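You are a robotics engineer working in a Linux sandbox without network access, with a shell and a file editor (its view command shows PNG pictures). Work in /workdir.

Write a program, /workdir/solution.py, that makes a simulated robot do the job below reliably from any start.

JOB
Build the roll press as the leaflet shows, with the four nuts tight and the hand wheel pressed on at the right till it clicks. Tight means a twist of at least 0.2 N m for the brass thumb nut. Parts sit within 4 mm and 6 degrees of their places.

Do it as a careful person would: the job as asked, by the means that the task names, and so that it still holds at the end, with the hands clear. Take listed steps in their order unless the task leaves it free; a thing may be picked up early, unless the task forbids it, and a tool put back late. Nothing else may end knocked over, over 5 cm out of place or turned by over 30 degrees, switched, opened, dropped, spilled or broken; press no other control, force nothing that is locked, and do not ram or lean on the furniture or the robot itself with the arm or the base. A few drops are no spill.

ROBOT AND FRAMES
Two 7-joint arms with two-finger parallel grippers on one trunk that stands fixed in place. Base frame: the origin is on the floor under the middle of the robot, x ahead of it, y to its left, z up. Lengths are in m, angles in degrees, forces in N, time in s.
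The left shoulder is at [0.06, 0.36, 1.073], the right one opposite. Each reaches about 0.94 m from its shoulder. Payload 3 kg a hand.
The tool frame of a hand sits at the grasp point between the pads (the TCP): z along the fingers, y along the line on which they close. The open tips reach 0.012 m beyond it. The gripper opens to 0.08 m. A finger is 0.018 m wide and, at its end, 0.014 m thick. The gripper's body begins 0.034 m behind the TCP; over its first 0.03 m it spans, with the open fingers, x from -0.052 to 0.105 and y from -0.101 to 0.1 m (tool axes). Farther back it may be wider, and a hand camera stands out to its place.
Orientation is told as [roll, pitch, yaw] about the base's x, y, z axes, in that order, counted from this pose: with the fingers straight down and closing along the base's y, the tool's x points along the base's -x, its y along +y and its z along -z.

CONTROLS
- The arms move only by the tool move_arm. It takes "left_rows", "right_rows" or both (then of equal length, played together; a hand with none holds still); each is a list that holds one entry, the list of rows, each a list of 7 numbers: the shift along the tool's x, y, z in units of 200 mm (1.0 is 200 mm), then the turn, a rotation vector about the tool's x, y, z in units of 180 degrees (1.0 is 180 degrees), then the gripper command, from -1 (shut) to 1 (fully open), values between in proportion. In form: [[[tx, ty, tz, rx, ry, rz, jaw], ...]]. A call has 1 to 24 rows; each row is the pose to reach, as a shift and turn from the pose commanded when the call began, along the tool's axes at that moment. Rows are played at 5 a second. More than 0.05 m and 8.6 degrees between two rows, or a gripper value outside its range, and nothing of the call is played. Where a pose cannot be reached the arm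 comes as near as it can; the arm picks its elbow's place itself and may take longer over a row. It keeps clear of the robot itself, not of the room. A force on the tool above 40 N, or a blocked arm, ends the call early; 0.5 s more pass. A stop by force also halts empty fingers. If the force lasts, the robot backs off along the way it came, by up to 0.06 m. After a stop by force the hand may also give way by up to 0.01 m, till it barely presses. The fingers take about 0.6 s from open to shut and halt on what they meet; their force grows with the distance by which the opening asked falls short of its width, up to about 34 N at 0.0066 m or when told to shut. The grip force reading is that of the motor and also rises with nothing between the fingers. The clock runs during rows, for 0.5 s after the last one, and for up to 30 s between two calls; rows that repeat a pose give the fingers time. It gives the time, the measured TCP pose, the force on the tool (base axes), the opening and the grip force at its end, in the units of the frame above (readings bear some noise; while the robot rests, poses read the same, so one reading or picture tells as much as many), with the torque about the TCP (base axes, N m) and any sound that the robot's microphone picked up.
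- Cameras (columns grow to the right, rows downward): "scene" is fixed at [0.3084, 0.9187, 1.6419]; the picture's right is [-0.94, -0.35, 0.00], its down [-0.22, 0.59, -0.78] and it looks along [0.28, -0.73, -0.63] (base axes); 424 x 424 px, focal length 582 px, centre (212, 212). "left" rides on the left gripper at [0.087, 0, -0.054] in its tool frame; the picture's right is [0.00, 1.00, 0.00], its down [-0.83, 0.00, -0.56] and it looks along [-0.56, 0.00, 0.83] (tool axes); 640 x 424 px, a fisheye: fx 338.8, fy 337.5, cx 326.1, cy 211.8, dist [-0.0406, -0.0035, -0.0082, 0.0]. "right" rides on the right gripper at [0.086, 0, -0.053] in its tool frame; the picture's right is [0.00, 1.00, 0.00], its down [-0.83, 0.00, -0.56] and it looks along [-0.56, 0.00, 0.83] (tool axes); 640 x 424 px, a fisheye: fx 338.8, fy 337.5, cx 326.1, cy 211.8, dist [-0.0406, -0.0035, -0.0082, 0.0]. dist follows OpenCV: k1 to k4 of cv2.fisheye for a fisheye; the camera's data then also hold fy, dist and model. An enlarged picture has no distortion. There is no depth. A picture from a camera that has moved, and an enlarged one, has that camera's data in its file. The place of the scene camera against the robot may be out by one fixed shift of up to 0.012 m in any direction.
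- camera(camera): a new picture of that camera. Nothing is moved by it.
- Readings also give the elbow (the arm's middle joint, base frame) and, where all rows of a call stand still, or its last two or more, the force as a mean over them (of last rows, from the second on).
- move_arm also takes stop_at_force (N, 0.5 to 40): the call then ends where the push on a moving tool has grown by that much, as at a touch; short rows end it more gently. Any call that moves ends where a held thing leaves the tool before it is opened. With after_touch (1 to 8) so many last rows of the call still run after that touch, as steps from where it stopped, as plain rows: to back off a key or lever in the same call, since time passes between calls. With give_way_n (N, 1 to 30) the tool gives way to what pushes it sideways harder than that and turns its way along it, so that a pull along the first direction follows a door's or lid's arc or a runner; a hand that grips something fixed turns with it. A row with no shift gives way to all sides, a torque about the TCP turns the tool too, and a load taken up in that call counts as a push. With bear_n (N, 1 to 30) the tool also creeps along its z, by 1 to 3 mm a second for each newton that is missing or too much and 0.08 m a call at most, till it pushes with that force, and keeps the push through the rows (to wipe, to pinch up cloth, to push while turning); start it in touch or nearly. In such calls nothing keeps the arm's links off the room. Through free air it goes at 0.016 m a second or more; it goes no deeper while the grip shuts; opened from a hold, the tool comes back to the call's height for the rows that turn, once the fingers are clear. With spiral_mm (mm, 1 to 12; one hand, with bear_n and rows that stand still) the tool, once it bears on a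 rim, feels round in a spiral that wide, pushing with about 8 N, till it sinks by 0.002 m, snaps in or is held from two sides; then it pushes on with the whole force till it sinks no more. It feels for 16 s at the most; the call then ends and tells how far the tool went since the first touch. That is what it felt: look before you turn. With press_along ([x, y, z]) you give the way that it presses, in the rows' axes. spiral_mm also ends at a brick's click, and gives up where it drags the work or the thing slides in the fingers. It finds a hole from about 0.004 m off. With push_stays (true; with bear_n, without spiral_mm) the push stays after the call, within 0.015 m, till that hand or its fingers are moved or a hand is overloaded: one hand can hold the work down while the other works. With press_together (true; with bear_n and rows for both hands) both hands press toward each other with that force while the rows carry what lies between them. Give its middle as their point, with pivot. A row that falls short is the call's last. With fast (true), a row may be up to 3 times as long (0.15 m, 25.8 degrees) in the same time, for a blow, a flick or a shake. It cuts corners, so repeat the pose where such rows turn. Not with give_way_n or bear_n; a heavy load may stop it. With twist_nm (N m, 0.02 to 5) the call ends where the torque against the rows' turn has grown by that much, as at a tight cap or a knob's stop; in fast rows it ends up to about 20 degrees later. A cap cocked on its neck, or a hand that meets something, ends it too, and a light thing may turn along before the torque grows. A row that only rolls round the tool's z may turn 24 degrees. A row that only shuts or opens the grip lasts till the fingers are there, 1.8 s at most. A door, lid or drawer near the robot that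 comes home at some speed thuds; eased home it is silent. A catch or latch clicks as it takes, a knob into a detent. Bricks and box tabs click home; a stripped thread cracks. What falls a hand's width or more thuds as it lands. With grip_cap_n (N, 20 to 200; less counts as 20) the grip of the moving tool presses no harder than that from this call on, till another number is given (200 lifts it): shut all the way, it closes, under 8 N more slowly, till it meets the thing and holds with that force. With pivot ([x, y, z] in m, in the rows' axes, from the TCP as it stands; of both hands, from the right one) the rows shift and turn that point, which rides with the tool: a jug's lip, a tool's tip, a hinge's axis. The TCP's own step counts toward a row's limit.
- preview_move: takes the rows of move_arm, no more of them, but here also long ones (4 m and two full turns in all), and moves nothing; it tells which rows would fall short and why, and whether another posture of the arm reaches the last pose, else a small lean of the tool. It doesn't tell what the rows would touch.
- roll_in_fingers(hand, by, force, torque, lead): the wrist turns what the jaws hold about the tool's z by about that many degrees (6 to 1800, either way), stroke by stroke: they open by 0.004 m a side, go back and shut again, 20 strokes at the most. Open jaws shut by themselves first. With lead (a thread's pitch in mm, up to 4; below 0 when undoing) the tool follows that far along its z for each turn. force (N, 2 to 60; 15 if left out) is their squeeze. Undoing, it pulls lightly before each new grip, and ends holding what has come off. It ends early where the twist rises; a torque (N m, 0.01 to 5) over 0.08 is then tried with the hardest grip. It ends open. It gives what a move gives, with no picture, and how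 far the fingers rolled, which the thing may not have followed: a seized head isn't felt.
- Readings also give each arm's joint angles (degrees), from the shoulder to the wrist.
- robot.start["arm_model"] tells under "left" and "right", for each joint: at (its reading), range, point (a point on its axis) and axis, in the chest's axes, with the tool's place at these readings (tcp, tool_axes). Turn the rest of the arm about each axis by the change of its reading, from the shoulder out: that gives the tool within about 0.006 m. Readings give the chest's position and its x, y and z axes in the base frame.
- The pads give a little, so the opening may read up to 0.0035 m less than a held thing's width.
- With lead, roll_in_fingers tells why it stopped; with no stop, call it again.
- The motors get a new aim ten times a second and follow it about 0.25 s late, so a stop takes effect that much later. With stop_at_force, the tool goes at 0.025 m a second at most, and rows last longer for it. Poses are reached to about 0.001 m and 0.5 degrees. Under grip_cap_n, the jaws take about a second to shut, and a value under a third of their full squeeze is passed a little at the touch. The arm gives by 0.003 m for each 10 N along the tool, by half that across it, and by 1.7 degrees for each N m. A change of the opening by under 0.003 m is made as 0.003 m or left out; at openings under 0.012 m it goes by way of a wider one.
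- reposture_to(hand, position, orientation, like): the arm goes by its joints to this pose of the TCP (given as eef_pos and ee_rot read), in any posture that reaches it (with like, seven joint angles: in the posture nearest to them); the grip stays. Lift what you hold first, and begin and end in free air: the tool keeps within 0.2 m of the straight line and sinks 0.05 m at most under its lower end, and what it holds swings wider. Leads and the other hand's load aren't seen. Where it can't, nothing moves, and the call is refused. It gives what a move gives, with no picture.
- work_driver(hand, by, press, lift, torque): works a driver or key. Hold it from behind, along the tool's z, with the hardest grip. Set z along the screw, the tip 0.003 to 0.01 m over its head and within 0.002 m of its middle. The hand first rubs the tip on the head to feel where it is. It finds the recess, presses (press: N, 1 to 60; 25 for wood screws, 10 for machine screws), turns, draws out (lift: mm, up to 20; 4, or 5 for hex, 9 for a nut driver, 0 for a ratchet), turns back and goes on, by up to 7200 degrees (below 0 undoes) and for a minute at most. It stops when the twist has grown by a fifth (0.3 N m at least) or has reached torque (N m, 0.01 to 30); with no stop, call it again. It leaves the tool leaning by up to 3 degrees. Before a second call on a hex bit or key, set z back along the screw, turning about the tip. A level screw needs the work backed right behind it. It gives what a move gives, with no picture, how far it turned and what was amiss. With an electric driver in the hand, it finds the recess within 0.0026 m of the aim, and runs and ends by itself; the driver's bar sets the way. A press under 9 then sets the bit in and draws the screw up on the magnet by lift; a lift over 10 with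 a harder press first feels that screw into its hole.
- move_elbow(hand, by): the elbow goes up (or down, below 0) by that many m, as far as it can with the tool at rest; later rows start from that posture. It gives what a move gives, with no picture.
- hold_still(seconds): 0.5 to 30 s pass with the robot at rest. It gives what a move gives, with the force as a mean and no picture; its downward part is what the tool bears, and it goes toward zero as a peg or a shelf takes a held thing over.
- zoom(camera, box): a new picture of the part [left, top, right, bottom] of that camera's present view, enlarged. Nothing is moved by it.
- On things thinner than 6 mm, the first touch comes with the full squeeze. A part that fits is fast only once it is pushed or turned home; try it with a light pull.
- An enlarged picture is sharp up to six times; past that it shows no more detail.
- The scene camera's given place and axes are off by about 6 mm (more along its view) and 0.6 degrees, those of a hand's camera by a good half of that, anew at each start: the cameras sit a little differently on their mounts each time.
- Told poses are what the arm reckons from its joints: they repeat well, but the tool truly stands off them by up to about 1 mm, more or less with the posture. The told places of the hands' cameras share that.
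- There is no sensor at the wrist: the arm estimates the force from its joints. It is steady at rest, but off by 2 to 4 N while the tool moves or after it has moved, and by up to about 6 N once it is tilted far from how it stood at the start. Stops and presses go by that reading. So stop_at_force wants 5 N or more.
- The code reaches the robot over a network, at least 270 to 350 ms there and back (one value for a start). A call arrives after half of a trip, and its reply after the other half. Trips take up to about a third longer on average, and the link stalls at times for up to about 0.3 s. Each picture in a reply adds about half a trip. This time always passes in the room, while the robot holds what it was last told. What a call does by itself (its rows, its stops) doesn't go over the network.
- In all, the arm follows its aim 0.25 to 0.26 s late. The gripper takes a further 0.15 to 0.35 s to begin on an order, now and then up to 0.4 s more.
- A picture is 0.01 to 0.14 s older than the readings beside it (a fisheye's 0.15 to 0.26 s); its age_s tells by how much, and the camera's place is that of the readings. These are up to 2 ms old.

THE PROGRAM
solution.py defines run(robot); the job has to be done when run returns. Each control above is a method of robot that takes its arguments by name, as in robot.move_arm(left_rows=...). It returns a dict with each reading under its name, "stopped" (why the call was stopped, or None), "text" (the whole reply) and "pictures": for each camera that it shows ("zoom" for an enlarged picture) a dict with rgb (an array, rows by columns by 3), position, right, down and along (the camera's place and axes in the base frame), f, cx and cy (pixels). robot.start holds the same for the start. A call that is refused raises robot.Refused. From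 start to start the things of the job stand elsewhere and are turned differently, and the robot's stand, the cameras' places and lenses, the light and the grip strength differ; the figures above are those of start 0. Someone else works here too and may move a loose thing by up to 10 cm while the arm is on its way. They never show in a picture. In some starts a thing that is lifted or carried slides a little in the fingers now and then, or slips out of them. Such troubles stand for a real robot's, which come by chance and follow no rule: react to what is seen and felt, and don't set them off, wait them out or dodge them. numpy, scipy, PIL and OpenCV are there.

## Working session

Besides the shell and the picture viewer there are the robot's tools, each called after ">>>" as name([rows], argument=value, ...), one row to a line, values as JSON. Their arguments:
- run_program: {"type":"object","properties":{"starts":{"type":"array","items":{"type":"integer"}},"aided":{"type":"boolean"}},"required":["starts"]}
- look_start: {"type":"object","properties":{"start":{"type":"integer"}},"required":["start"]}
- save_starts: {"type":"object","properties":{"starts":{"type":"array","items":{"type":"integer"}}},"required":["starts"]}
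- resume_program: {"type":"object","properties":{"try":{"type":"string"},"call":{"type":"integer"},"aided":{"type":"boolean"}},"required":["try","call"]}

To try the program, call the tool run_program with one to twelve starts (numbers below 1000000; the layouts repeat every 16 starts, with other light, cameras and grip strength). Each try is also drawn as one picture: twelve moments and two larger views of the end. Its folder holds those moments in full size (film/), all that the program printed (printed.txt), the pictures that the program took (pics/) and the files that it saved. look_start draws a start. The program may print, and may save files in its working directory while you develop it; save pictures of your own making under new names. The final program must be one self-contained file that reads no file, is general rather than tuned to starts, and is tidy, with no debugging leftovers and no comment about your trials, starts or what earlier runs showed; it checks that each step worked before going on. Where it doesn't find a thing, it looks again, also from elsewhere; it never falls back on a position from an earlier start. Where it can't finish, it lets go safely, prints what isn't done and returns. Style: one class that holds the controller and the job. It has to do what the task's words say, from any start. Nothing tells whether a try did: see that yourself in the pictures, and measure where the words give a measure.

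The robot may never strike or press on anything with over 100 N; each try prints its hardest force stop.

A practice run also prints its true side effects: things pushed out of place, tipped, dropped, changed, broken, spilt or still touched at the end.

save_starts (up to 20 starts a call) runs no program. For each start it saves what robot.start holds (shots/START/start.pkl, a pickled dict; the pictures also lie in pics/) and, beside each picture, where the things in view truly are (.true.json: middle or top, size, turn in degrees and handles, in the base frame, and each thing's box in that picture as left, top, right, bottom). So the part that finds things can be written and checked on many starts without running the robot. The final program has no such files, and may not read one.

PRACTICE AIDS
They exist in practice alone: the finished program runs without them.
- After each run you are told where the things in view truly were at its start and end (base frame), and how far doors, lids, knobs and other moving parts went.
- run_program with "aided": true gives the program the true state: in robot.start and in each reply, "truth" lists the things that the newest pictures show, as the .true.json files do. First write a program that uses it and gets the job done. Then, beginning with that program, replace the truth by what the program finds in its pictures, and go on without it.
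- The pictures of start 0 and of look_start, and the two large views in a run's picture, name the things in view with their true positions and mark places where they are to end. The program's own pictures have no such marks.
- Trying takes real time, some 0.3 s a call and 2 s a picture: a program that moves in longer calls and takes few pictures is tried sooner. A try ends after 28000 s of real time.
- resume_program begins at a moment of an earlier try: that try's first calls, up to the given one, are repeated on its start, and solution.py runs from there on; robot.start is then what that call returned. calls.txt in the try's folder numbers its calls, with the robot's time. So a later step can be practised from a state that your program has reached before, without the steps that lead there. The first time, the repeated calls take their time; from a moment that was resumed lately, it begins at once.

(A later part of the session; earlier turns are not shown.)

```bash
cd /workdir; cat dev/geo.py dev/kit.py
```

```text
"""Builds the hand roll press of the leaflet. Lengths are in m; a pose is a 4 x 4 matrix."""
import itertools
from types import SimpleNamespace

import cv2
import numpy as np
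from scipy import ndimage
from scipy.spatial.transform import Rotation

MM = 0.001
X, Y, Z = np.eye(3)


# ---------------------------------------------------------------- poses

def unit(v):
    return v / (np.linalg.norm(v, axis=-1, keepdims=True) + 1e-12)


def pose(at=(0, 0, 0), axes=np.eye(3)):
    out = np.eye(4)
    out[:3, :3], out[:3, 3] = axes, at
    return out


def turn(vector):
    """The turn by a rotation vector in degrees, as a pose."""
    return pose(axes=Rotation.from_rotvec(np.asarray(vector, float), degrees=True).as_matrix())


def turn_of(frame):
    return Rotation.from_matrix(frame[:3, :3]).as_rotvec(degrees=True)


def inv(frame):
    return pose(-frame[:3, :3].T @ frame[:3, 3], frame[:3, :3].T)


def carry(frame, points):
    return np.asarray(points) @ frame[:3, :3].T + frame[:3, 3]


def nudge(change):
    """A small change, given as a shift in mm and a turn in degrees."""
    return pose(np.asarray(change[:3]) * MM) @ turn(change[3:6])


def heading(vector):
    return np.degrees(np.arctan2(vector[1], vector[0]))


def wrap(angle, period=360.0):
    return (angle + period / 2) % period - period / 2


# ---------------------------------------------------------------- shapes, given in mm

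def box(middle, size, bevel=0.4):
    return SimpleNamespace(middle=np.array(middle) * MM, half=np.array(size) * MM / 2, axis=None, bevel=bevel * MM)


def rod(middle, axis, diameter, length, bevel=0.0):
    half = np.full(3, diameter * MM / 2)
    half[axis] = length * MM / 2
    return SimpleNamespace(middle=np.array(middle) * MM, half=half, axis=axis, bevel=bevel * MM,
                           radius=diameter * MM / 2)


def gap_to(solid, points):
    """Signed distance of points from a solid."""
    off = np.abs(points - solid.middle)
    if solid.axis is None:
        over = off - solid.half
    else:
        across = np.sqrt(np.maximum((off ** 2).sum(-1) - off[..., solid.axis] ** 2, 0))
        over = np.stack([across - solid.radius, off[..., solid.axis] - solid.half[solid.axis]], -1)
    return np.linalg.norm(np.maximum(over, 0), axis=-1) + np.minimum(over.max(-1), 0)


def hit_depth(solid, eye, rays, shrink=0.0):
    """How many ray lengths from the eye each ray enters the solid; inf for a miss."""
    start, half = eye - solid.middle, solid.half - shrink
    rays = np.where(np.abs(rays) < 1e-9, 1e-9, rays)
    ends = np.stack([(-half - start) / rays, (half - start) / rays])
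    near, far = ends.min(0).max(-1), ends.max(0).min(-1)
    if solid.axis is not None:
        flat = np.arange(3) != solid.axis
        a, b = (rays[..., flat] ** 2).sum(-1), rays[..., flat] @ start[flat]
        root = b * b - a * (start[flat] @ start[flat] - (solid.radius - shrink) ** 2)
        width = np.sqrt(np.maximum(root, 0))
        near = np.maximum(near, (-b - width) / a)
        far = np.where(root > 0, np.minimum(far, (-b + width) / a), -np.inf)
    return np.where((near < far) & (near > 0), near, np.inf)


def line(start, end, step):
    """Edge samples (point, direction) along a line."""
    count = max(int(np.linalg.norm(end - start) / step), 2)
    points = start + np.outer((np.arange(count) + 0.5) / count, end - start)
    return np.hstack([points, np.tile(unit(end - start), (count, 1))])


def circle(middle, axis, radius, step):
    count = max(int(2 * np.pi * radius / step), 16)
    angle = np.arange(count)[:, None] * 2 * np.pi / count
    u, v = np.eye(3)[(axis + 1) % 3], np.eye(3)[(axis + 2) % 3]
    return np.hstack([middle + radius * (np.cos(angle) * u + np.sin(angle) * v), np.cos(angle) * v - np.sin(angle) * u])


def solid_edges(solid, eye, step):
    """Edge samples of one solid as seen from the eye. Well rounded edges count only on the outline."""
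    found = []
    if solid.axis is not None:
        along = np.eye(3)[solid.axis]
        half = solid.half[solid.axis]
        to_eye = (eye - solid.middle) * (1 - along)
        cosine = solid.radius / max(np.linalg.norm(to_eye), 1e-6)
        for side in (-1, 1):
            if side * (eye - solid.middle) @ along > half or not solid.bevel:
                found.append(circle(solid.middle + side * half * along, solid.axis, solid.radius - solid.bevel, step))
            else:
                found.append(circle(solid.middle + side * (half - solid.bevel) * along, solid.axis, solid.radius, step))
            if cosine < 1:
                out = cosine * unit(to_eye) + side * np.sqrt(1 - cosine ** 2) * np.cross(along, unit(to_eye))
                flank, reach = solid.middle + solid.radius * out, (half - solid.bevel) * along
                found.append(line(flank - reach, flank + reach, step))
        return found
    for axis, a, b in itertools.product(range(3), (-1, 1), (-1, 1)):
        along, u, v = np.eye(3)[axis], a * np.eye(3)[(axis + 1) % 3], b * np.eye(3)[(axis + 2) % 3]
        core = solid.middle + (u + v) * (solid.half - solid.bevel)
        facing = sum((eye - core) @ n > solid.bevel for n in (u, v))
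        if facing == 0 or (facing == 2 and solid.bevel > MM):
            continue
        out = unit(u + v) if facing == 2 else unit(np.cross(along, eye - core))
        edge = core + solid.bevel * out * np.sign(out @ (u + v))
        reach = along * (solid.half[axis] - solid.bevel)
        found.append(line(edge - reach, edge + reach, step))
    return found


def skin(solids, step=4 * MM):
    """Points spread over the surface of solids."""
    found = []
    for solid in solids:
        ticks = [np.linspace(-half, half, int(np.ceil(2 * half / step)) + 1) for half in solid.half]
        points = np.stack(np.meshgrid(*ticks), -1).reshape(-1, 3)
        points = points[(np.abs(points) > solid.half - 1e-6).any(1)]
        if solid.axis is not None:
            flat = np.arange(3) != solid.axis
            across = np.linalg.norm(points[:, flat], axis=1, keepdims=True)
            points[:, flat] *= solid.radius / np.maximum(across, solid.radius)
        found.append(points + solid.middle)
    return np.vstack(found)


def shape(solids, grooves=(), marks=(), step=1.5):
    """A thing made of solids, with grooves cut across the first one and further edges (marks) on its faces."""
    marks = list(marks)
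    for groove in grooves:
        along = np.eye(3)[groove.axis] * solids[0].half[groove.axis]
        for side in (-1, 1):
            rim = circle(groove.middle + side * along, groove.axis, groove.radius, step * MM)
            marks.append(rim[gap_to(solids[0], rim[:, :3]) < 1e-6])
            lip = groove.middle + side * groove.radius * X
            marks.append(line(lip - along, lip + along, step * MM))
    hulls = [skin([solid], solid.half.max() if solid.axis is None else solid.radius / 2) for solid in solids]
    return SimpleNamespace(solids=solids, grooves=grooves, marks=marks, hulls=hulls, step=step * MM)


def seen_edges(thing, eye):
    """The edge samples of a shape that it does not hide itself."""
    edges = np.vstack([part for solid in thing.solids for part in solid_edges(solid, eye, thing.step)])
    for groove in thing.grooves:
        edges = edges[gap_to(groove, edges[:, :3]) > 0]
    edges = np.vstack([edges, *thing.marks])
    for solid in thing.solids:
        shrink = max(0.15 * MM, 1.05 * solid.bevel if solid.axis is None else 0)
        rays = edges[:, :3] - eye
        hidden = hit_depth(solid, eye, rays, shrink) < 1
        if solid.axis is not None and solid.bevel:
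            hidden &= hit_depth(solid, eye, rays) < 1 - 2 * solid.bevel / np.linalg.norm(rays, axis=1)
        edges = edges[~hidden]
    return edges


# ---------------------------------------------------------------- pictures

def to_pixels(view, points):
    """Pixels of points given in the camera's frame."""
    x, y, z = np.moveaxis(points, -1, 0)
    if view.dist is None:
        scale = 1 / np.maximum(z, 1e-3)
    else:
        radius = np.hypot(x, y) + 1e-12
        angle = np.minimum(np.arctan2(radius, z), 1.5)
        scale = angle * np.polyval([*view.dist[::-1], 1], angle ** 2) / radius
    return np.stack([x * scale, y * scale], -1) * view.focal + view.centre


def to_rays(view, pixels):
    """Unit rays through pixels, in the camera's frame."""
    flat = (pixels - view.centre) / view.focal
    if view.dist is None:
        return unit(np.concatenate([flat, np.ones_like(flat[..., :1])], -1))
    radius = np.linalg.norm(flat, axis=-1, keepdims=True)
    angle = radius
    for _ in range(6):
        angle = np.minimum(radius / np.polyval([*view.dist[::-1], 1], angle ** 2), 1.5)
    return np.concatenate([unit(flat) * np.sin(angle), np.cos(angle)], -1)


def in_picture(view, pixels, border=2):
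    return ((pixels > border) & (pixels < np.array(view.lab.shape[1::-1]) - 1 - border)).all(-1)


def sample(image, pixels):
    flat = pixels.reshape(-1, pixels.shape[-2], 2).astype(np.float32)
    out = cv2.remap(image, flat[..., 0], flat[..., 1], cv2.INTER_LINEAR, borderMode=cv2.BORDER_REPLICATE)
    return out.reshape(pixels.shape[:-1] + image.shape[2:])


def lay_edges(view, thing, frame, covers=()):
    """Points, pixels and pixel normals of a shape's edges. Poses are in the camera's frame."""
    edges = seen_edges(thing, inv(frame)[:3, 3])
    points = carry(frame, edges[:, :3])
    pixels = to_pixels(view, points)
    keep = in_picture(view, pixels, 4) & (points[:, 2] > 0.02)
    for cover, place in covers:
        eye = inv(place)
        for solid in cover.solids:
            keep &= hit_depth(solid, eye[:3, 3], points @ eye[:3, :3].T, -0.7 * MM) > 1
    along = unit(to_pixels(view, carry(frame, edges[:, :3] + 0.1 * MM * edges[:, 3:])) - pixels)
    return edges[keep, :3], pixels[keep], (along[:, ::-1] * [1, -1])[keep]


def find_edges(view, pixels, normals, reach):
    """The offset of the likeliest colour edge across each sample, and how far to trust it."""
    steps = np.arange(-np.ceil(reach) - 1, np.ceil(reach) + 2)
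    across = pixels[:, None] + steps[:, None] * normals[:, None]
    along = normals[:, None, ::-1] * [1, -1]
    profile = sum(sample(view.lab, across + k * along) for k in (-1.5, 0, 1.5)) / 3
    slope = np.linalg.norm(ndimage.gaussian_filter1d(profile, 1.0, axis=1, order=1, mode="nearest"), axis=2)
    before, here, after = slope[:, :-2], slope[:, 1:-1], slope[:, 2:]
    merit = np.where((here >= before) & (here > after), np.sqrt(here) * np.exp(-(steps[1:-1] / reach) ** 2), 0)
    best = np.arange(len(pixels)), merit.argmax(1)
    fine = (before[best] - after[best]) / np.minimum(2 * (before[best] - 2 * here[best] + after[best]), -1e-6)
    trust = np.clip((here[best] - 0.35) / 1.2, 0, 1) * (merit[best] > 0)
    return steps[1:-1][best[1]] + np.clip(fine, -1, 1), trust


def fit_edges(terms, spread, reaches, start=None):
    """Finds the numbers that lay shapes on their edges in pictures.

    A term is (view, shape, the shape's pose in the camera as a function of the numbers, covers). The numbers
    are expected within spread of zero. Reaches are the search widths in mm, round by round. Gives the numbers
    and, for each term's edge samples, how surely (0 to 1) they were found where they should be.
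    """
    spread = np.asarray(spread, float)
    numbers = np.zeros(len(spread)) if start is None else np.array(start, float)
    for reach in reaches:
        matches, hits = [], []
        for view, thing, place, covers in terms:
            frame = place(numbers)
            points, pixels, normals = lay_edges(view, thing, frame, covers)
            if len(points) < 8:
                hits.append(np.zeros(1))
                continue
            per_mm = view.focal[0] * MM / np.median(np.linalg.norm(carry(frame, points), axis=1))
            width = max(reach * per_mm, 1.6)
            offsets, trust = find_edges(view, pixels, normals, width)
            hits.append(trust * (np.abs(offsets) < max(0.5 * per_mm, 1.0)))
            matches.append((view, place, points, pixels + offsets[:, None] * normals, normals, trust, width / 3))
        if not matches:
            break

        def misses(values):
            return np.concatenate([((to_pixels(view, carry(place(values), points)) - aims) * normals).sum(1) / scale
                                   for view, place, points, aims, normals, _, scale in matches])

        miss = misses(numbers)
        slopes = np.stack([misses(numbers + 0.01 * axis) - miss for axis in np.eye(len(numbers))], 1) / 0.01
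        trust = np.concatenate([match[5] for match in matches])
        step = np.zeros(len(numbers))
        for _ in range(5):
            weighted = slopes.T * (trust / (1 + (miss + slopes @ step) ** 2))
            step = -np.linalg.solve(weighted @ slopes + np.diag(4 / spread ** 2),
                                    weighted @ miss + 4 * numbers / spread ** 2)
        numbers += step
    return numbers, hits


# ---------------------------------------------------------------- the kit, in mm; a part's frame sits at its middle

DOWN = pose(axes=np.diag([-1.0, 1.0, -1.0]))
POST_TIP = 130 * MM
BASE_HEIGHT = 40 * MM
CRADLE_RISE = 6 * MM
PLAIN, DARK, LIGHT, GOLD, RED, BLUE, YELLOW, FLOOR, STEEL, HIDDEN = range(10)


def ring(middle, axis, diameter):
    return circle(np.array(middle) * MM, axis, diameter * MM / 2, 1.5 * MM)


def spins(axis, step=15):
    return [turn(angle * axis) for angle in range(0, 360, step)]


def grip(tool, width, cost, play=8):
    """A way to hold a part: the tool's pose in the part's frame, and the opening with which to come and go."""
    return SimpleNamespace(tool=tool, width=width * MM, cost=cost, opening=min(width + 2 * play, 80) * MM)


def top_grips(height, width):
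    """Grips from above on an upright part."""
    return [grip(pose([0, 0, (height + lift) * MM]) @ DOWN @ turn(pitch * Y), width, 2 * lift)
            for pitch in range(-40, 41, 5) for lift in (0, 3)]


def all_round_grips(facing, width, backs, cost, middle=0.0):
    """Grips from every side that close along one line."""
    return [grip(pose(middle * MM * Z) @ facing @ spin @ pose(-back * MM * Z), width, cost + back)
            for spin in spins(Y, 10) for back in backs]


def kind(thing, colours, same, rests, grips):
    """A kind of part: how much each colour speaks for it, the turns that leave it the same, its grips, and its
    poses at rest on a table, each with the yaw after which it looks the same again. The first is upright."""
    points = skin(thing.solids)
    rests = [(pose(-carry(turn(rest), points)[:, 2].min() * Z) @ turn(rest), period) for rest, period in rests]
    weights = np.array([colours.get(colour, -1.0) for colour in range(HIDDEN)] + [0.0], np.float32)
    return SimpleNamespace(shape=thing, weights=weights, points=points, same=np.array(same), rests=rests, grips=grips,
                           tools=np.array(same) @ np.array([hold.tool for hold in grips])[:, None])


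def block_kind(height, grooved, colours):
    holes = [ring([x, 0, side * height / 2], 2, 10.5) for x in (-27, 27) for side in (-1, 1)]
    grooves = [rod([0, 0, side * height / 2], 1, 13, 20) for side in grooved]
    same, rests = spins(Z, 180), [(0 * X, 180), (90 * X, 360), (90 * Y, 360), (180 * X, 180)]
    if len(grooved) == 2:
        same, rests = same + [spin @ turn(180 * X) for spin in same], [(rest, 180) for rest, _ in rests[:3]]
    grips = (top_grips(height / 2 - 8, 20) + all_round_grips(DOWN, 20, (4, 10, 24), 50)
             + all_round_grips(turn(90 * X), height, (8, 24), 50) + all_round_grips(turn(90 * Z), 76, (4, 10), 70))
    return kind(shape([box([0, 0, 0], [76, 20, height], 0.7)], grooves, holes), colours, same, rests, grips)


def round_kind(solids, marks, colours, grips):
    same, rests = spins(Z), [(0 * X, 1), (90 * X, 360), (180 * X, 1)]
    if len(solids) == 1:
        same, rests = same + [spin @ turn(180 * X) for spin in same], [(0 * X, 1), (90 * X, 180)]
    return kind(shape(solids, marks=marks), colours, same, rests, grips)


def roll_kind(journals, period):
    same = [spin @ end for spin in spins(Y, 2) for end in spins(Z, period)]
    grips = [grip(turn(side * Z) @ DOWN @ pose(-back * MM * Z) @ turn(pitch * Y), 34, 3 * back, play)
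             for side in (-90, 90) for pitch in range(-20, 21, 10) for back, play in ((2, 5), (6, 3.5))]
    return kind(shape([rod([0, 0, 0], 1, 34, 80, 1.0), *journals]), {LIGHT: 1, STEEL: 1, DARK: 0.3, PLAIN: -0.1, YELLOW: -0.1},
                same, [(0 * X, period)], grips)


KINDS = {
    "saddle": block_kind(28, [1], {DARK: 1, PLAIN: -0.5}),
    "middle": block_kind(35, [-1, 1], {GOLD: 1, DARK: 0}),
    "cap": block_kind(25, [-1], {LIGHT: 1, DARK: 0.2, PLAIN: -0.2}),
    "short roll": roll_kind([rod([0, 0, 0], 1, 11.7, 127, 0.8)], 180),
    "long roll": roll_kind([rod([0, -3.2, 0], 1, 11.7, 133.4, 0.8), rod([0, -78, 0], 1, 8, 17, 0.6)], 360),
    "spring": round_kind([rod([0, 0, 0], 2, 18, 25)], [ring([0, 0, z], 2, 9.2) for z in (-12.5, 12.5)],
                         {RED: 1, DARK: 0},
                         top_grips(5.5, 18) + all_round_grips(DOWN, 18, (4, 10), 50)),
    "nut": round_kind([rod([0, 0, 2.5], 2, 25.7, 11), rod([0, 0, -5.5], 2, 15.5, 5)],
                      [ring([0, 0, z], 2, 8.7) for z in (-8, 8)], {GOLD: 1, DARK: 0, LIGHT: 0},
                      top_grips(6.5, 25.7) + all_round_grips(DOWN, 25.7, (4, 8), 50, 2.5)),
    "wheel": round_kind([rod([0, 0, 9], 2, 51.3, 14), rod([0, 0, -7], 2, 23.7, 18)], [ring([0, 0, 16], 2, 22.1)],
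                        {DARK: 1, LIGHT: 0.3, PLAIN: -0.3}, top_grips(9, 51.3)
                        + all_round_grips(DOWN, 51.3, (0, 6), 50, 9)),
}

POSTS = [np.array([x, y, 0]) * MM for x in (-27, 27) for y in (-51.7, 51.7)]
LABEL = np.array([[-57.1, -30, 0], [-43.8, -30, 0], [-43.8, 30, 0], [-57.1, 30, 0]]) * MM
BASE = shape([box([0, 0, -20.35], [119.3, 169.2, 40.7], 4.3)]
             + [rod(post / MM + 62.3 * Z, 2, 7.75, 136, 0.95) for post in POSTS],
             marks=[line(a, b, 2.5 * MM) for a, b in zip(LABEL, np.roll(LABEL, 1, 0))], step=2.5)
BASE_POINTS = np.vstack([skin(BASE.solids[:1], 8 * MM), skin(BASE.solids[1:], 6 * MM)])


def steps():
    """The leaflet's steps in their order: each part's kind and its pose on the base."""
    def pair(name, height):
        return [(name, pose([0, post[1], height * MM])) for post in POSTS[:2]]

    def four(name, height):
        return [(name, pose(post + height * MM * Z)) for post in POSTS[::-1]]

    return [pair("saddle", 14), [("short roll", pose(27.5 * MM * Z))], pair("middle", 45.5),
            [("long roll", pose(62.5 * MM * Z))], pair("cap", 75.5), four("spring", 100.5), four("nut", 128),
            [("wheel", pose([0, -86 * MM, 62.5 * MM]) @ turn(90 * X))]]
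```

```bash
cd /workdir; cat dev/see.py dev/arm.py
```

```text
# ---------------------------------------------------------------- finding things on the table

CELL = 2 * MM
CELLS = np.stack(np.meshgrid(np.arange(0.44, 1.12, CELL), np.arange(-0.86, 0.86, CELL), indexing="ij"), -1)


def cells_at(height):
    return np.dstack([CELLS, np.full(CELLS.shape[:2], height)])


def cast(eye, points, height):
    """Where the rays from the eye through points meet a level plane."""
    return eye + (points - eye) * ((eye[2] - height) / np.maximum(eye[2] - points[..., 2:], 1e-3))


def paint(image, spots, value=1):
    """Fills the convex hull of spots given as (column, row)."""
    hull = cv2.convexHull(np.round(np.clip(spots, -2000, 2000) * 8).astype(np.int32))
    cv2.fillConvexPoly(image, hull, value, shift=3)


def swell(mask, cells):
    return cv2.dilate(mask.astype(np.uint8), cv2.getStructuringElement(cv2.MORPH_ELLIPSE, (2 * cells + 1,) * 2)) > 0


def patches(mask, least, most=np.inf):
    """The solid patches of a mask whose area, in square mm, lies between two bounds."""
    mask = cv2.morphologyEx(mask.astype(np.uint8), cv2.MORPH_OPEN, np.ones((3, 3), np.uint8))
    count, numbers, stats, _ = cv2.connectedComponentsWithStats(swell(mask, 1).astype(np.uint8))
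    return [numbers == n for n in range(1, count) if least < stats[n, cv2.CC_STAT_AREA] * (CELL / MM) ** 2 < most]


def hull_of(mask):
    out = np.zeros(mask.shape, np.uint8)
    paint(out, np.argwhere(mask)[:, ::-1])
    return out > 0


def label_table(view, height, covers):
    """The colour class that a picture shows at each cell of the table's plane."""
    hidden = np.zeros(view.rgb.shape[:2], np.uint8)
    for thing, frame in covers:
        for points in thing.hulls:
            paint(hidden, to_pixels(view, carry(inv(view.eye) @ frame, points)))
    points = carry(inv(view.eye), cells_at(height))
    pixels = to_pixels(view, points)
    seen = (in_picture(view, pixels) & (unit(points)[..., 2] > 0.55)
            & (np.linalg.norm(CELLS - view.eye[:2, 3], axis=-1) < 1.5 * (view.eye[2, 3] - height))
            & (sample(swell(hidden, 3).astype(np.uint8), pixels) == 0))
    log = np.log(sample(cv2.GaussianBlur(view.rgb.astype(np.float32), (0, 0), 0.7), pixels) + 4)
    tone = np.dstack([log.mean(2), log[..., 0] - log[..., 1], log[..., 1] - log[..., 2]])
    grey = seen & (np.abs(tone[..., 1]) < 0.17) & (np.abs(tone[..., 2] - 0.12) < 0.2)
    if grey.sum() < 100:
        return np.full(seen.shape, HIDDEN, np.uint8)
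    typical = table = np.median(tone[grey], 0)
    coarse, back = np.s_[::5, ::5], seen.shape[::-1]
    for slack in (0.35, 0.2, 0.15):
        misfit = ((tone - table)[coarse] / [slack, 0.08, 0.1]) ** 2
        weight = (seen[coarse] * np.exp(-misfit.sum(2)))[..., None]
        smooth = cv2.GaussianBlur(np.dstack([weight * tone[coarse], weight]), (0, 0), 2.5)
        table = cv2.resize((smooth[..., :3] + 0.01 * typical) / (smooth[..., 3:] + 0.01), back)
    bright, red, warm = np.moveaxis(tone - table, -1, 0)
    tests = {HIDDEN: ~seen, RED: (red > 0.55) & (warm < 0.5), BLUE: warm < -0.45, FLOOR: red < -0.22,
             GOLD: (warm > 0.22) & (red > -0.05), DARK: bright < -0.27, LIGHT: bright > 0.24}
    labels = np.select(list(tests.values()), list(tests), PLAIN).astype(np.uint8)
    yellow = cv2.medianBlur(((labels == GOLD) & (warm > 1.05)).astype(np.uint8), 5) > 0
    for patch in patches(swell(yellow, 12), 0):
        if (patch & yellow).sum() * (CELL / MM) ** 2 > 2200:
            cradle = hull_of(patch & yellow)
            labels[swell(cradle, 3) & (labels == GOLD)] = YELLOW
            labels[cradle & seen & (warm < 0.6) & (labels != RED)] = STEEL
    return labels


def outline(thing, frame, eye, height, size):
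    """The cells that a thing hides from the eye, in a square centred on the cell behind its middle."""
    image = np.zeros((size, size), np.uint8)
    centre = cast(eye, frame[:3, 3], height)
    for points in thing.hulls:
        paint(image, (cast(eye, carry(frame, points), height) - centre)[:, 1::-1] / CELL + size // 2)
    return image


def cell_of(points):
    return np.round((points[..., :2] - CELLS[0, 0]) / CELL).astype(int)


def window(image, cell, size, outside):
    """The square of an image that is centred on a cell."""
    shift = np.float32([[1, 0, size // 2 - cell[1]], [0, 1, size // 2 - cell[0]]])
    return cv2.warpAffine(image, shift, (size, size), flags=cv2.INTER_NEAREST, borderValue=outside)


def match_outline(name, labels, blob, eye, height, rise):
    """For each way that a kind can lie, the pose whose outline best covers its colours near a blob."""
    kind, spots = KINDS[name], np.argwhere(blob)
    cell = np.round(spots.mean(0)).astype(int)
    size = 2 * int(np.linalg.norm(kind.points, axis=1).max() * 1.4 / CELL + 4) + 1
    slack = max(np.ptp(spots, axis=0).max() // 2 - size // 5, 6)
    wide = size + 2 * slack
    worth = kind.weights[window(labels, cell, wide, HIDDEN)]
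    worth = np.where(swell(window(blob.astype(np.uint8), cell, wide, 0), 8 if 'roll' in name else 3), worth, np.minimum(worth, 0))

    def behind(shift, rest):
        spot = np.array([*(CELLS[tuple(cell)] + shift * CELL), height])
        return pose(cast(eye, spot, height + rise + rest[2, 3]) - rest[:3, 3])

    def trial(rest, yaw):
        image = outline(kind.shape, behind(0, rest) @ turn(yaw * Z) @ rest, eye, height, size)
        gains = cv2.matchTemplate(worth, image.astype(np.float32), cv2.TM_CCORR)
        return gains.max() * (CELL / MM) ** 2, yaw, *np.unravel_index(gains.argmax(), gains.shape)

    found = []
    for number, (rest, period) in enumerate(kind.rests):
        best = max(trial(rest, yaw) for yaw in range(0, min(period, 180), 18))
        if period > 1:
            best = max(best, trial(rest, best[1] - 6), trial(rest, best[1] + 6))
        gain, yaw, *shift = best
        found += [SimpleNamespace(name=name, rest=number, gain=gain,
                                  pose=behind(np.array(shift) - slack, rest) @ turn((yaw + half) * Z) @ rest)
                  for half in range(0, period, 180)]
    return found


def slide(frame, numbers):
    """A pose moved by x, y, z in mm and turned about the vertical by degrees."""
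    return pose(frame[:3, 3] + np.asarray(numbers[:3]) * MM, turn(numbers[3] * Z)[:3, :3] @ frame[:3, :3])


def in_camera(view, covers):
    return [(thing, inv(view.eye) @ frame) for thing, frame in covers]


def refine(part, view, labels, height, covers):
    """Fits a part's edges, and notes how well edges and colours bear it out. Gives the cells that it hides."""
    kind, eye, rough = KINDS[part.name], view.eye[:3, 3], part.pose
    term = view, kind.shape, lambda numbers: inv(view.eye) @ slide(rough, numbers), in_camera(view, covers)
    numbers, (hits,) = fit_edges([term], [6, 6, 0.01, 10], [5, 3, 2, 1.2, 1])
    part.pose, part.range = slide(rough, numbers), np.linalg.norm(rough[:3, 3] - eye)
    part.cell = cell_of(cast(eye, part.pose[:3, 3], height))
    part.cells = outline(kind.shape, part.pose, eye, height, 161) > 0
    near = window(labels, part.cell, 161, HIDDEN)
    inside, around = near[part.cells], near[swell(part.cells, 5) & ~swell(part.cells, 2)]
    part.share, part.fill, part.whole = hits.mean(), kind.weights[inside].mean(), (inside != HIDDEN).mean()
    part.free = np.isin(around, (PLAIN, YELLOW)).sum() / max((around != HIDDEN).sum(), 1)
    upright = 0.3 * part.range * (part.rest == 0)
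    part.merit = ((part.share - 0.4 + upright) * len(hits) * kind.shape.step / MM
                  + 0.15 * part.fill * part.free * len(inside) * (CELL / MM) ** 2)
    return part.share > 0.35 and part.fill > 0.2 and part.free > 0.5


def find_parts(view, labels, height, covers, bounds):
    """The loose parts in a picture, among the cells of a mask."""
    labels, eye, found = labels.copy(), view.eye[:3, 3], []
    for colours in ((RED,), (DARK, LIGHT, STEEL), (GOLD,)):
        blobs = patches(np.isin(labels, colours), 200, 20000)
        while blobs:
            blob = blobs.pop()
            if bounds[blob].mean() < 0.5:
                continue
            names = [name for name, kind in KINDS.items() if kind.weights.argmax() in colours]
            rise = CRADLE_RISE * ((labels[blob] == STEEL).mean() > 0.2)
            guesses = [guess for name in names if "roll" in name or not rise
                       for guess in match_outline(name, labels, blob, eye, height, rise)]
            guesses.sort(key=lambda guess: -guess.gain)
            good = [guess for guess in guesses[:7] if guess.gain > max(0.7 * guesses[0].gain, 80)
                    and refine(guess, view, labels, height, covers)]
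            if good:
                part = max(good, key=lambda guess: guess.merit)
                found.append(part)
                taken = np.zeros(labels.shape, np.uint8)
                paint(taken, np.argwhere(swell(part.cells, 2))[:, ::-1] + part.cell[::-1] - 80)
                labels[(taken > 0) & np.isin(labels, (*colours, GOLD))] = PLAIN
                if taken[blob].any():
                    blobs += patches(blob & (taken == 0), 200)
    return [part for part in found if part.whole > 0.8]


def gone(part, view, labels, height):
    """Whether a picture shows bare table where a part was."""
    eye = view.eye[:3, 3]
    cells = outline(KINDS[part.name].shape, part.pose, eye, height, 161) > 0
    inside = window(labels, cell_of(cast(eye, part.pose[:3, 3], height)), 161, HIDDEN)[cells]
    return np.isin(inside, (PLAIN, YELLOW)).mean() > 0.75


def map_bench(labelled, height, base):
    """The cells on which parts may lie, and points on the leaflet that leans back behind the base."""
    floor = np.any([labels == FLOOR for labels in labelled], 0)
    floor = cv2.morphologyEx(floor.astype(np.uint8), cv2.MORPH_OPEN, np.ones((5, 5), np.uint8))
    floor = cv2.morphologyEx(floor, cv2.MORPH_CLOSE, np.ones((1, 301), np.uint8), borderValue=0) > 0
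    bench = ~floor & (np.hypot(CELLS[..., 0], np.abs(CELLS[..., 1]) - 0.36) < 1.02)
    behind = np.any([labels == LIGHT for labels in labelled], 0) & (CELLS[..., 0] > base[0] + 0.1)
    wall = [np.zeros((0, 3))]
    for sheet in patches(behind, 9000):
        sheet = np.maximum.accumulate(sheet, 0)
        bench &= ~sheet
        foot = np.array([[*CELLS[sheet[:, n].argmax(), n], height] for n in np.flatnonzero(sheet.any(0))[::6]])
        wall += [foot + [0.2 * up, 0, up] for up in np.arange(0, 0.3, 0.015)]
    return bench, np.vstack(wall)


# ---------------------------------------------------------------- the arms

SIDES = {"left": 1, "right": -1}
SHOULDERS = {hand: np.array([0.06, side * 0.36, 1.073]) for hand, side in SIDES.items()}
PALM = [box([0, 0, -47], [46, 204, 26]), box([0, 0, -105], [64, 204, 90]), box([-40, 0, -72.5], [24, 40, 39]),
        box([52.5, 0, -86.5], [55, 14, 43]), box([89.5, 0, -64.5], [35, 30, 35]),
        rod([0, 0, -125], 2, 90, 50), rod([0, 0, -205], 2, 130, 110)]


def gripper(opening):
    """The solids of a hand in the tool's frame."""
    links = (7.25, 1.5, [18, 14.5, 21]), (14.5, -15.5, [20, 15, 13]), (20.5, -29, [22, 13, 14])
    return [box([0, side * (opening / MM / 2 + out), z], size) for side in (-1, 1) for out, z, size in links] + PALM


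def gripper_cover(opening):
    """What of a hand blocks the view of its own camera."""
    links = (9, 1.5, [20, 18, 23]), (22, -28, [26, 30, 40])
    return shape([box([0, side * (opening / MM / 2 + out), z], size) for side in (-1, 1) for out, z, size in links]
                 + PALM[:1])


def tool_pose(at, yaw=0.0, lean=(0.0, 0.0)):
    """A tool pose from its yaw and the rotation vector (x, y) that leans it."""
    return pose(at) @ turn([*lean, 0]) @ turn(yaw * Z) @ DOWN


def dot(a, b):
    return (a * b).sum(-1)


def spare_reach(hand, tools):
    """How much farther the arm could stretch at these tool poses."""
    flange = tools[..., :3, 3] - 0.207 * tools[..., :3, 2] - SHOULDERS[hand]
    along = dot(flange, tools[..., :3, 2])
    return 0.7193 - np.hypot(along, np.sqrt(dot(flange, flange) - along ** 2) - 0.088)


def within_reach(hand, tool, spare):
    """The tool pose, drawn toward the shoulder as far as is needed to spare some reach."""
    tool = tool.copy()
    while spare_reach(hand, tool) < spare:
        tool[:3, 3] += 2 * MM * unit(SHOULDERS[hand] - tool[:3, 3] + 0.207 * tool[:3, 2])
    return tool


def wrist_angles(hand, tools):
    """The wrist's bend, and its roll from the middle of its range, when the elbow is up."""
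    axis = tools[..., :3, 2]
    flange = tools[..., :3, 3] - 0.207 * axis - SHOULDERS[hand]
    forearm = unit(flange * [1, 1, 0])
    for _ in range(2):
        wrist = flange - 0.088 * unit(forearm - dot(forearm, axis)[..., None] * axis)
        span = np.linalg.norm(wrist, axis=-1)
        sag = np.arccos(np.clip((span ** 2 + 0.3928 ** 2 - 0.3266 ** 2) / (2 * 0.3928 * span), -1, 1)) + 0.21
        pitch = (np.arcsin(wrist[..., 2] / span) - sag)[..., None]
        forearm = np.cos(pitch) * unit(wrist * [1, 1, 0]) + np.sin(pitch) * Z
    roll = np.degrees(np.arctan2(-dot(forearm, tools[..., :3, 1]), -dot(forearm, tools[..., :3, 0])))
    return np.degrees(np.arccos(np.clip(dot(forearm, axis), -1, 1))), wrap(roll + 45 * SIDES[hand])


def tool_numbers(hand, tool):
    """Place, yaw (as the wrist gets there) and lean of a tool pose."""
    axis = np.cross(-Z, tool[:3, 2])
    lean = unit(axis) * np.degrees(np.arctan2(np.linalg.norm(axis), -tool[2, 2]))
    rough = heading(tool[:3, 3] - SHOULDERS[hand]) - 45 * SIDES[hand] + wrist_angles(hand, tool)[1]
    yaw = rough + wrap(heading((turn(-lean) @ tool @ DOWN)[:3, 0]) - rough)
    return np.array([*tool[:3, 3], yaw, *lean[:2]])


def between(start, end, step):
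    """The tool's numbers from after the start up to the end, in steps that a row may take."""
    change = end - start
    count = int(max(np.linalg.norm(change[:3]) / step, (abs(change[3]) + np.linalg.norm(change[4:])) / 7.5)) + 1
    return np.linspace(start, end, count + 1)[1:]


def pose_of(numbers):
    return tool_pose(numbers[:3], numbers[3], numbers[4:])


def strain(hand, tools):
    """How awkward tool poses are for an arm; inf where it cannot take them."""
    spare, (bend, roll) = spare_reach(hand, tools) / MM, wrist_angles(hand, tools)
    lean = np.degrees(np.arccos(np.clip(-tools[..., 2, 2], -1, 1)))
    cost = (0.4 * lean + np.maximum(25 - spare, 0) + 1.5 * np.maximum(30 - bend, 0)
            + 0.02 * np.abs(roll) + 0.7 * np.maximum(np.abs(roll) - 120, 0))
    return np.where((spare > 2) & (np.abs(roll) < 150) & (lean < 95), cost, np.inf)


def lowest(solids, frames):
    """The height of the lowest point of solids, for each of the frames that pose them."""
    up = frames[..., 2, :3]
    return frames[..., 2, 3] + np.min([up @ solid.middle - np.abs(up) @ solid.half for solid in solids], 0)


def clearances(solids, frame, points, way, lengths):
    """The room between solids and points, as their frame goes each of the lengths along a way."""
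    points, way = carry(inv(frame), points), frame[:3, :3].T @ way
    room = np.full(len(lengths), 0.02)
    for solid in solids:
        swept = SimpleNamespace(middle=solid.middle + way * lengths[-1] / 2, axis=None,
                                half=solid.half + np.abs(way) * lengths[-1] / 2)
        near = points[gap_to(swept, points) < 0.02]
        room = np.minimum(room, gap_to(solid, near - lengths[:, None, None] * way).min(1, initial=0.02))
    return room


def height_over(solids, frame, points, margin):
    """How far the frame must rise for its solids to pass over all points."""
    rise = 0.0
    for solid in solids:
        middle, half = carry(frame, solid.middle), np.abs(frame[:3, :3]) @ solid.half + margin
        under = points[(np.abs(points[:, :2] - middle[:2]) < half[:2]).all(1), 2]
        rise = max(rise, under.max(initial=0) - middle[2] + half[2])
    return rise


# ---------------------------------------------------------------- choosing grips

APPROACH = 65 * MM
STAND_OFF = 16 * MM


class Station:
    """All the ways in which a hand can hold a part at one pose. Their room is checked only when asked for."""

    def __init__(self, hand, kind, frame, extra, check):
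        self.hand, self.kind, self.frame, self.check = hand, kind, frame, check
        self.tools = frame @ kind.tools
        self.costs = strain(hand, self.tools) + extra(self.tools)
        self.least = self.costs.min(1)
        self.known = {}

    def best(self, number):
        """The cheapest tool pose for one grip, with its cost and what the check found."""
        if number not in self.known:
            best = SimpleNamespace(cost=np.inf)
            for way in np.argsort(self.costs[number])[:24]:
                if self.costs[number, way] >= best.cost:
                    break
                tool = self.tools[number, way]
                penalty, detail = self.check(self.kind.grips[number], tool)
                if self.costs[number, way] + penalty < best.cost:
                    best = SimpleNamespace(cost=self.costs[number, way] + penalty, tool=tool, detail=detail,
                                           frame=self.frame @ self.kind.same[way])
            self.known[number] = best
        return self.known[number]


def grip_bounds(source, target):
    return source.least + target.least + [hold.cost for hold in source.kind.grips]


def cheapest_move(source, target, ceiling=np.inf):
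    """The best grip with which one hand takes a part from one station to another, if any costs under the ceiling."""
    bounds, best = grip_bounds(source, target), None
    for number in np.argsort(bounds)[:40]:
        hold = source.kind.grips[number]
        if bounds[number] >= ceiling:
            break
        if source.best(number).cost < ceiling:
            cost = hold.cost + source.best(number).cost + target.best(number).cost
            if cost < ceiling:
                ceiling = cost
                best = SimpleNamespace(cost=cost, hand=source.hand, grip=hold, pick=source.best(number),
                                       place=target.best(number))
    return best


def crowding(room):
    return np.inf if room < -1.5 * MM else 3 * max(6 - room / MM, 0)
```

```bash
cd /workdir; sed -n 1,310p dev/main.py
```

```text
# ---------------------------------------------------------------- the job

PITCH_MM = 1.25
TIGHT_NM = 0.32
NUT_DOWN = 121 * MM


class Setback(Exception):
    """Something went wrong that another attempt may put right."""


class PressBuilder:
    """Finds the kit, and builds the press from it step by step."""

    def __init__(self, robot):
        self.robot = robot
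        self.read = dict(robot.start)
        self.aim = {hand: self.tool(hand) for hand in SIDES}
        self.jaw = {hand: 0.08 for hand in SIDES}
        self.lens = {hand: self.view_of(robot.start["pictures"][hand], np.eye(4)) for hand in SIDES}
        self.mount = {hand: inv(self.tool(hand)) @ self.lens[hand].told for hand in SIDES}
        self.fix = {hand: np.eye(4) for hand in SIDES}
        self.held = {hand: None for hand in SIDES}
        self.parked = set()
        self.table = 0.75
        self.base = {}
        self.ground = np.full(CELLS.shape[:2], HIDDEN, np.uint8)
        self.bench = np.ones(CELLS.shape[:2], bool)
        self.wall = np.zeros((0, 3))
        self.loose, self.built, self.shunned = [], [], []

    # ------------------------------------------------------------ moving

    def tool(self, hand):
        axes = Rotation.from_euler("xyz", self.read[hand + "_ee_rot"], degrees=True).as_matrix()
        return pose(self.read[hand + "_eef_pos"], axes) @ DOWN

    def width(self, hand):
        return self.read[hand + "_grip_width"]

    def order(self, hand, control, **arguments):
        """Calls a control that moves a hand, and gives its reply."""
        reply = getattr(self.robot, control)(**arguments)
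        self.read.update(reply)
        self.aim[hand] = self.tool(hand)
        self.parked.discard(hand)
        return reply

    def play(self, hand, path, **options):
        """Plays tool poses as rows. Gives the reason if they ended early."""
        for first in range(0, len(path), 24):
            piece = path[first:first + 24]
            shifts = [inv(self.aim[hand]) @ tool for tool in piece]
            rows = [[*(shift[:3, 3] / 0.2).tolist(), *(turn_of(shift) / 180).tolist(), self.jaw[hand] / 0.04 - 1]
                    for shift in shifts]
            reply = self.order(hand, "move_arm", **{hand + "_rows": [rows]}, **options)
            miss = inv(piece[-1]) @ self.tool(hand)
            trouble = reply["stopped"] or next((name for name in reply if "out of reach" in name), None)
            if trouble or np.linalg.norm(miss[:3, 3]) > 0.012:
                return trouble or "the arm fell short"
            self.aim[hand] = piece[-1] @ pose(0.3 * miss[:3, 3]) @ turn(0.3 * turn_of(miss))
        return None

    def move(self, hand, tool, step=0.04, settle=0, **options):
        """Goes straight to a tool pose. Gives the reason if it did not get there."""
        path = between(tool_numbers(hand, self.aim[hand]), tool_numbers(hand, tool), step)
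        return self.play(hand, [pose_of(numbers) for numbers in path] + [tool] * settle, **options)

    def shift(self, hand, by, **options):
        return self.move(hand, within_reach(hand, pose(by) @ self.aim[hand], MM), **options)

    def set_jaws(self, hand, opening, rows=2):
        self.jaw[hand] = float(np.clip(opening, 0, 0.08))
        self.play(hand, [self.aim[hand]] * rows)

    def travel(self, hand, goal, settle=3):
        """Goes to a tool pose, with the hand and its load passing over everything on the way."""
        start, end = tool_numbers(hand, self.aim[hand]), tool_numbers(hand, goal)
        track = np.vstack([start, between(start, end, 0.04)])
        solids, points, load = gripper(max(self.jaw[hand], self.width(hand))), self.obstacles(hand), self.held[hand]
        for numbers in track:
            rise = height_over(solids, pose_of(numbers), points, 12 * MM)
            if load:
                frame = pose_of(numbers) @ load.pose
                rise = max(rise, height_over(KINDS[load.name].shape.solids, frame, points, 15 * MM))
            numbers[2] = min(numbers[2] + rise, self.table + 0.4)
        heights = ndimage.maximum_filter1d(track[:, 2], 3)
        track[:, 2] = np.minimum(np.maximum.accumulate(heights), np.maximum.accumulate(heights[::-1])[::-1])
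        track = [start, *(tool_numbers(hand, within_reach(hand, pose_of(numbers), 3 * MM)) for numbers in track), end]
        path = [pose_of(numbers) for a, b in zip(track, track[1:]) for numbers in between(a, b, 0.046)]
        trouble = self.play(hand, path + [goal] * settle)
        if trouble:
            self.shunned.append((hand, goal))
            raise Setback(trouble)

    def untwist(self, hand):
        """Brings the arm back to its plain posture, elbow up, high over the table."""
        at = self.aim[hand][:3, 3]
        bearing = heading(at - SHOULDERS[hand])
        try:
            self.order(hand, "reposture_to", hand=hand, position=at.tolist(), orientation=[0.0, 0.0, float(bearing)],
                       like=[-float(bearing), 25.0, 0.0, 95.0, 0.0, 60.0, 0.0])
        except self.robot.Refused as refusal:
            raise Setback(f"the {hand} arm cannot change its posture") from refusal

    def twisted(self, hand):
        angles = self.read[hand + "_joint angles"]
        return abs(angles[2]) > 35 or abs(angles[0]) > 75

    def park(self, hand):
        if hand not in self.parked:
            side = SIDES[hand]
            self.travel(hand, tool_pose([0.6, 0.7 * side, self.table + 0.28], 20 * side), settle=0)
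            if self.twisted(hand):
                self.untwist(hand)
            self.parked.add(hand)

    def take_turn(self, hand):
        """Clears the other arm out of the way."""
        self.park("left" if hand == "right" else "right")

    # ------------------------------------------------------------ seeing

    @staticmethod
    def view_of(picture, fix):
        u, _, v = np.linalg.svd(np.stack([picture["right"], picture["down"], picture["along"]], 1))
        told = pose(picture["position"], u @ v)
        return SimpleNamespace(rgb=picture["rgb"], told=told, eye=told @ fix, dist=picture.get("dist"),
                               lab=cv2.cvtColor(picture["rgb"].astype(np.float32) / 255, cv2.COLOR_RGB2Lab),
                               focal=np.array([picture["f"], picture.get("fy", picture["f"])]),
                               centre=np.array([picture["cx"], picture["cy"]]) - 0.5)

    def picture(self, hand, of=None):
        """A picture from a hand's camera, enlarged if it is to be of some points."""
        if of is None:
            picture = self.robot.camera(camera=hand)["pictures"][hand]
        else:
            pixels = to_pixels(self.lens[hand], carry(inv(self.tool(hand) @ self.mount[hand] @ self.fix[hand]), of))
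            box_ = [*np.clip(pixels.min(0) - 16, 0, [560, 344]), *np.clip(pixels.max(0) + 16, 80, [640, 424])]
            picture = self.robot.zoom(camera=hand, box=[int(side) for side in box_])["pictures"]["zoom"]
        view = self.view_of(picture, self.fix[hand])
        view.hand, view.tool, view.opening = hand, view.told @ inv(self.mount[hand]), self.width(hand)
        return view

    def press(self, hand):
        """The base and the parts on it, as shapes with their poses."""
        if hand not in self.base:
            return []
        return [(BASE, self.base[hand])] + [(KINDS[name].shape, self.base[hand] @ goal) for name, goal in self.built]

    def covers(self, view):
        return [(gripper_cover(view.opening), view.tool), *self.press(view.hand)]

    def obstacles(self, hand, but=None):
        """Points on everything that stands on the table."""
        if hand not in self.base:
            return np.zeros((0, 3))
        cradle = CELLS[::2, ::2][np.isin(self.ground[::2, ::2], (YELLOW, STEEL))]
        return np.vstack([carry(self.base[hand], BASE_POINTS), self.wall,
                          np.insert(cradle, 2, self.table + CRADLE_RISE - MM, 1),
                          *(carry(self.base[hand] @ goal, KINDS[name].points) for name, goal in self.built),
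                          *(carry(part.pose, KINDS[part.name].points) for part in self.loose if part is not but)])

    def note_parts(self, view, around=None):
        """Brings the list of loose parts up to date from a picture, everywhere or only around a point."""
        covers = self.covers(view)
        labels = label_table(view, self.table, covers)
        bounds = self.bench if around is None else self.bench & (np.linalg.norm(CELLS - around[:2], axis=-1) < 0.13)
        self.ground = np.where(labels == HIDDEN, self.ground, labels)
        for part in list(self.loose):
            part.fresh = False
            if bounds[tuple(cell_of(part.pose[:3, 3]))] and gone(part, view, labels, self.table):
                self.loose.remove(part)
        for part in find_parts(view, labels, self.table, covers, bounds):
            rivals = [old for old in self.loose if np.linalg.norm((old.pose - part.pose)[:2, 3]) < 0.02]
            if around is not None or all(old.range > 0.8 * part.range for old in rivals):
                part.fresh = True
                self.loose = [old for old in self.loose if not any(old is rival for rival in rivals)] + [part]

    def look_over(self, hand, spot, yaw=None, height=0.21):
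        """Looks at the table around a spot, from well above it."""
        yaw = heading(spot - SHOULDERS[hand]) if yaw is None else yaw
        at = np.array([*spot[:2], self.table + height]) - 0.04 * turn(yaw * Z)[:3, 0]
        self.take_turn(hand)
        self.jaw[hand] = 0.08
        self.travel(hand, within_reach(hand, tool_pose(at, yaw), 0.02))
        self.note_parts(self.picture(hand))

    def survey_views(self):
        for hand, side in SIDES.items():
            self.take_turn(hand)
            for y in (0.47, 0.12):
                self.travel(hand, within_reach(hand, tool_pose([0.74, side * y + 0.03, self.table + 0.33], -90 * side,
                                                               (20 * side, 0)), 0.02))
                yield self.picture(hand)

    def survey(self):
        """Finds the base, sets both cameras right on it, and maps the table."""
        views = list(self.survey_views())
        blue = np.zeros(CELLS.shape[:2], bool)
        for view in views:
            blue |= label_table(view, self.table + BASE_HEIGHT, self.covers(view)) == BLUE
        blobs = patches(blue & (np.abs(CELLS[..., 0] - 0.75) < 0.2), 10000)
        if not blobs:
            raise Setback("the base is not to be seen")
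        middle, _, _ = cv2.minAreaRect(CELLS[max(blobs, key=np.sum)].astype(np.float32))
        guess = pose([*middle, self.table + BASE_HEIGHT])
        for hand in reversed(SIDES):
            guess = self.base[hand] = self.calibrate(hand, guess)
        self.table = np.mean([base[2, 3] for base in self.base.values()]) - BASE_HEIGHT
        for view in views:
            view.eye = view.told @ self.fix[view.hand]
        self.bench, self.wall = map_bench([label_table(view, self.table, self.covers(view)) for view in views],
                                          self.table, guess[:3, 3])
        for view in views:
            self.note_parts(view)

    def calibrate(self, hand, guess):
        """Fits the base, and how the camera sits on the hand, to views from several sides."""
        side, terms = SIDES[hand], []
        self.take_turn(hand)
        for offset, yaw, lean in (((-0.04, 0.03, 0.19), 0, (0, 0)), ((-0.06, -0.03, 0.2), 55, (0, 0)),
                                  ((-0.09, 0.0, 0.2), -10, (0, -25)), ((-0.02, 0.11, 0.22), -90, (-25, -10)),
                                  ((-0.02, 0.07, 0.2), -90, (0, 0)), ((-0.07, 0.05, 0.22), -100, (15, -30))):
            at = guess[:3, 3] + np.array(offset) * [1, side, 1]
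            self.travel(hand, within_reach(hand, tool_pose(at, side * yaw, (side * lean[0], lean[1])), 0.015))
            view = self.picture(hand, carry(guess, BASE_POINTS))
            terms.append((view, BASE, lambda n, told=view.told: inv(told @ nudge(n[:6])) @ slide(guess, n[6:]),
                          [(gripper_cover(view.opening), inv(self.mount[hand]))]))
        numbers, hits = fit_edges(terms, [4, 4, 6, 0.5, 0.5, 0.5, 30, 30, 30, 10],
                                  [20, 16, 12, 10, 8, 6, 4, 3, 2, 1.5, 1, 1])
        if min(found.mean() for found in hits) < 0.4:
            raise Setback("the base does not look as it should")
        self.fix[hand] = nudge(numbers[:6])
        return slide(guess, numbers[6:])

    def search(self, name):
        """Looks over the whole table from low down, until a part of this kind shows."""
        middle = self.base["left"][:3, 3]
        for x, y, yaw in itertools.product((0.66, 0.88), (0.17, -0.17, 0.4, -0.4, 0.6, -0.6), (None, 80)):
            spot = np.array([x, middle[1] + y, 0])
            hand = self.nearer_hand(spot)
            if self.bench[tuple(cell_of(spot))]:
                self.look_over(hand, spot, yaw and -SIDES[hand] * yaw)
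            if any(part.name == name for part in self.loose):
                return
        raise Setback(f"no {name} is to be seen")

    @staticmethod
    def nearer_hand(spot):
        return "left" if spot[1] > 0 else "right"

    # ------------------------------------------------------------ planning

    def shun(self, hand, tools):
        """A cost for tool poses like those that have gone wrong before."""
        cost = np.zeros(tools.shape[:-2])
        for tried, tool in self.shunned:
            if tried == hand:
                cost += 60 * ((np.linalg.norm(tools[..., :3, 3] - tool[:3, 3], axis=-1) < 0.16)
                              & ((tools[..., :3, :3] * tool[:3, :3]).sum((-1, -2)) > 2.8))
        return cost

    def table_station(self, hand, name, frame, but):
        """The ways of holding a part that lies, or is to lie, on the table."""
        kind, points = KINDS[name], self.obstacles(hand, but)
        points = np.vstack([points[np.linalg.norm(points[:, :2] - frame[:2, 3], axis=1) < 0.3], [[0, 0, 0]]])
        own = carry(frame, kind.points)

        def extra(tools):
            low = np.array([lowest(gripper(hold.opening), ways) for hold, ways in zip(kind.grips, tools)])
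            hovers = tools @ pose(-APPROACH * Z)
            away = np.linalg.norm((hovers - self.aim[hand])[..., :3, :], axis=(-1, -2))
            return np.where((low > self.table + 2 * MM) & (spare_reach(hand, hovers) > 2 * MM),
                            self.shun(hand, tools) + 8 * np.minimum(away, 0.4) + away, np.inf)

        def check(hold, tool):
            if clearances(PALM, tool, own, Z, np.zeros(1))[0] < 3 * MM:
                return np.inf, None
            lengths = np.linspace(0, APPROACH, 6)
            return crowding(clearances(gripper(hold.opening), tool, points, -tool[:3, 2], lengths).min()), None

        return Station(hand, kind, frame, extra, check)

    def way_in(self, hand, name, goal):
        """The direction in which a part goes on, how far it goes once it has met the press, and the least
        part of that over which the hand has to lead it."""
        if name == "wheel":
            return self.base[hand][:3, 1], 16.5 * MM, 16.5 * MM
        length = POST_TIP - carry(goal, KINDS[name].points)[:, 2].min()
        return -Z, length, length if "roll" in name else min(length, 20 * MM)

    def lead(self, hand, name, goal, hold, tool, points):
        """How far short of a part's place the hand has to let go, and the cost of doing it so."""
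        way, length, least = self.way_in(hand, name, goal)
        start = pose(-(length + STAND_OFF) * way) @ tool
        lengths = STAND_OFF + np.linspace(0, length, int(length / (3 * MM)) + 2)
        room = np.minimum.accumulate(clearances(gripper(hold.opening), start, points, way, lengths))
        last = max(np.searchsorted(lengths, STAND_OFF + least - 1e-6), np.sum(room > 3 * MM) - 1)
        short = lengths[-1] - lengths[last]
        ends = np.array([start, pose(-short * way) @ tool])
        if lowest(gripper(hold.opening), ends[1]) < self.table + 10 * MM:
            return np.inf, short
        return crowding(room[last] + 2 * MM) + 0.2 * short / MM + strain(hand, ends).max() - strain(hand, ends).min(), short

    def press_station(self, hand, name, goal):
        """The ways of holding a part to put it on the press."""
        way, length, least = self.way_in(hand, name, goal)
```

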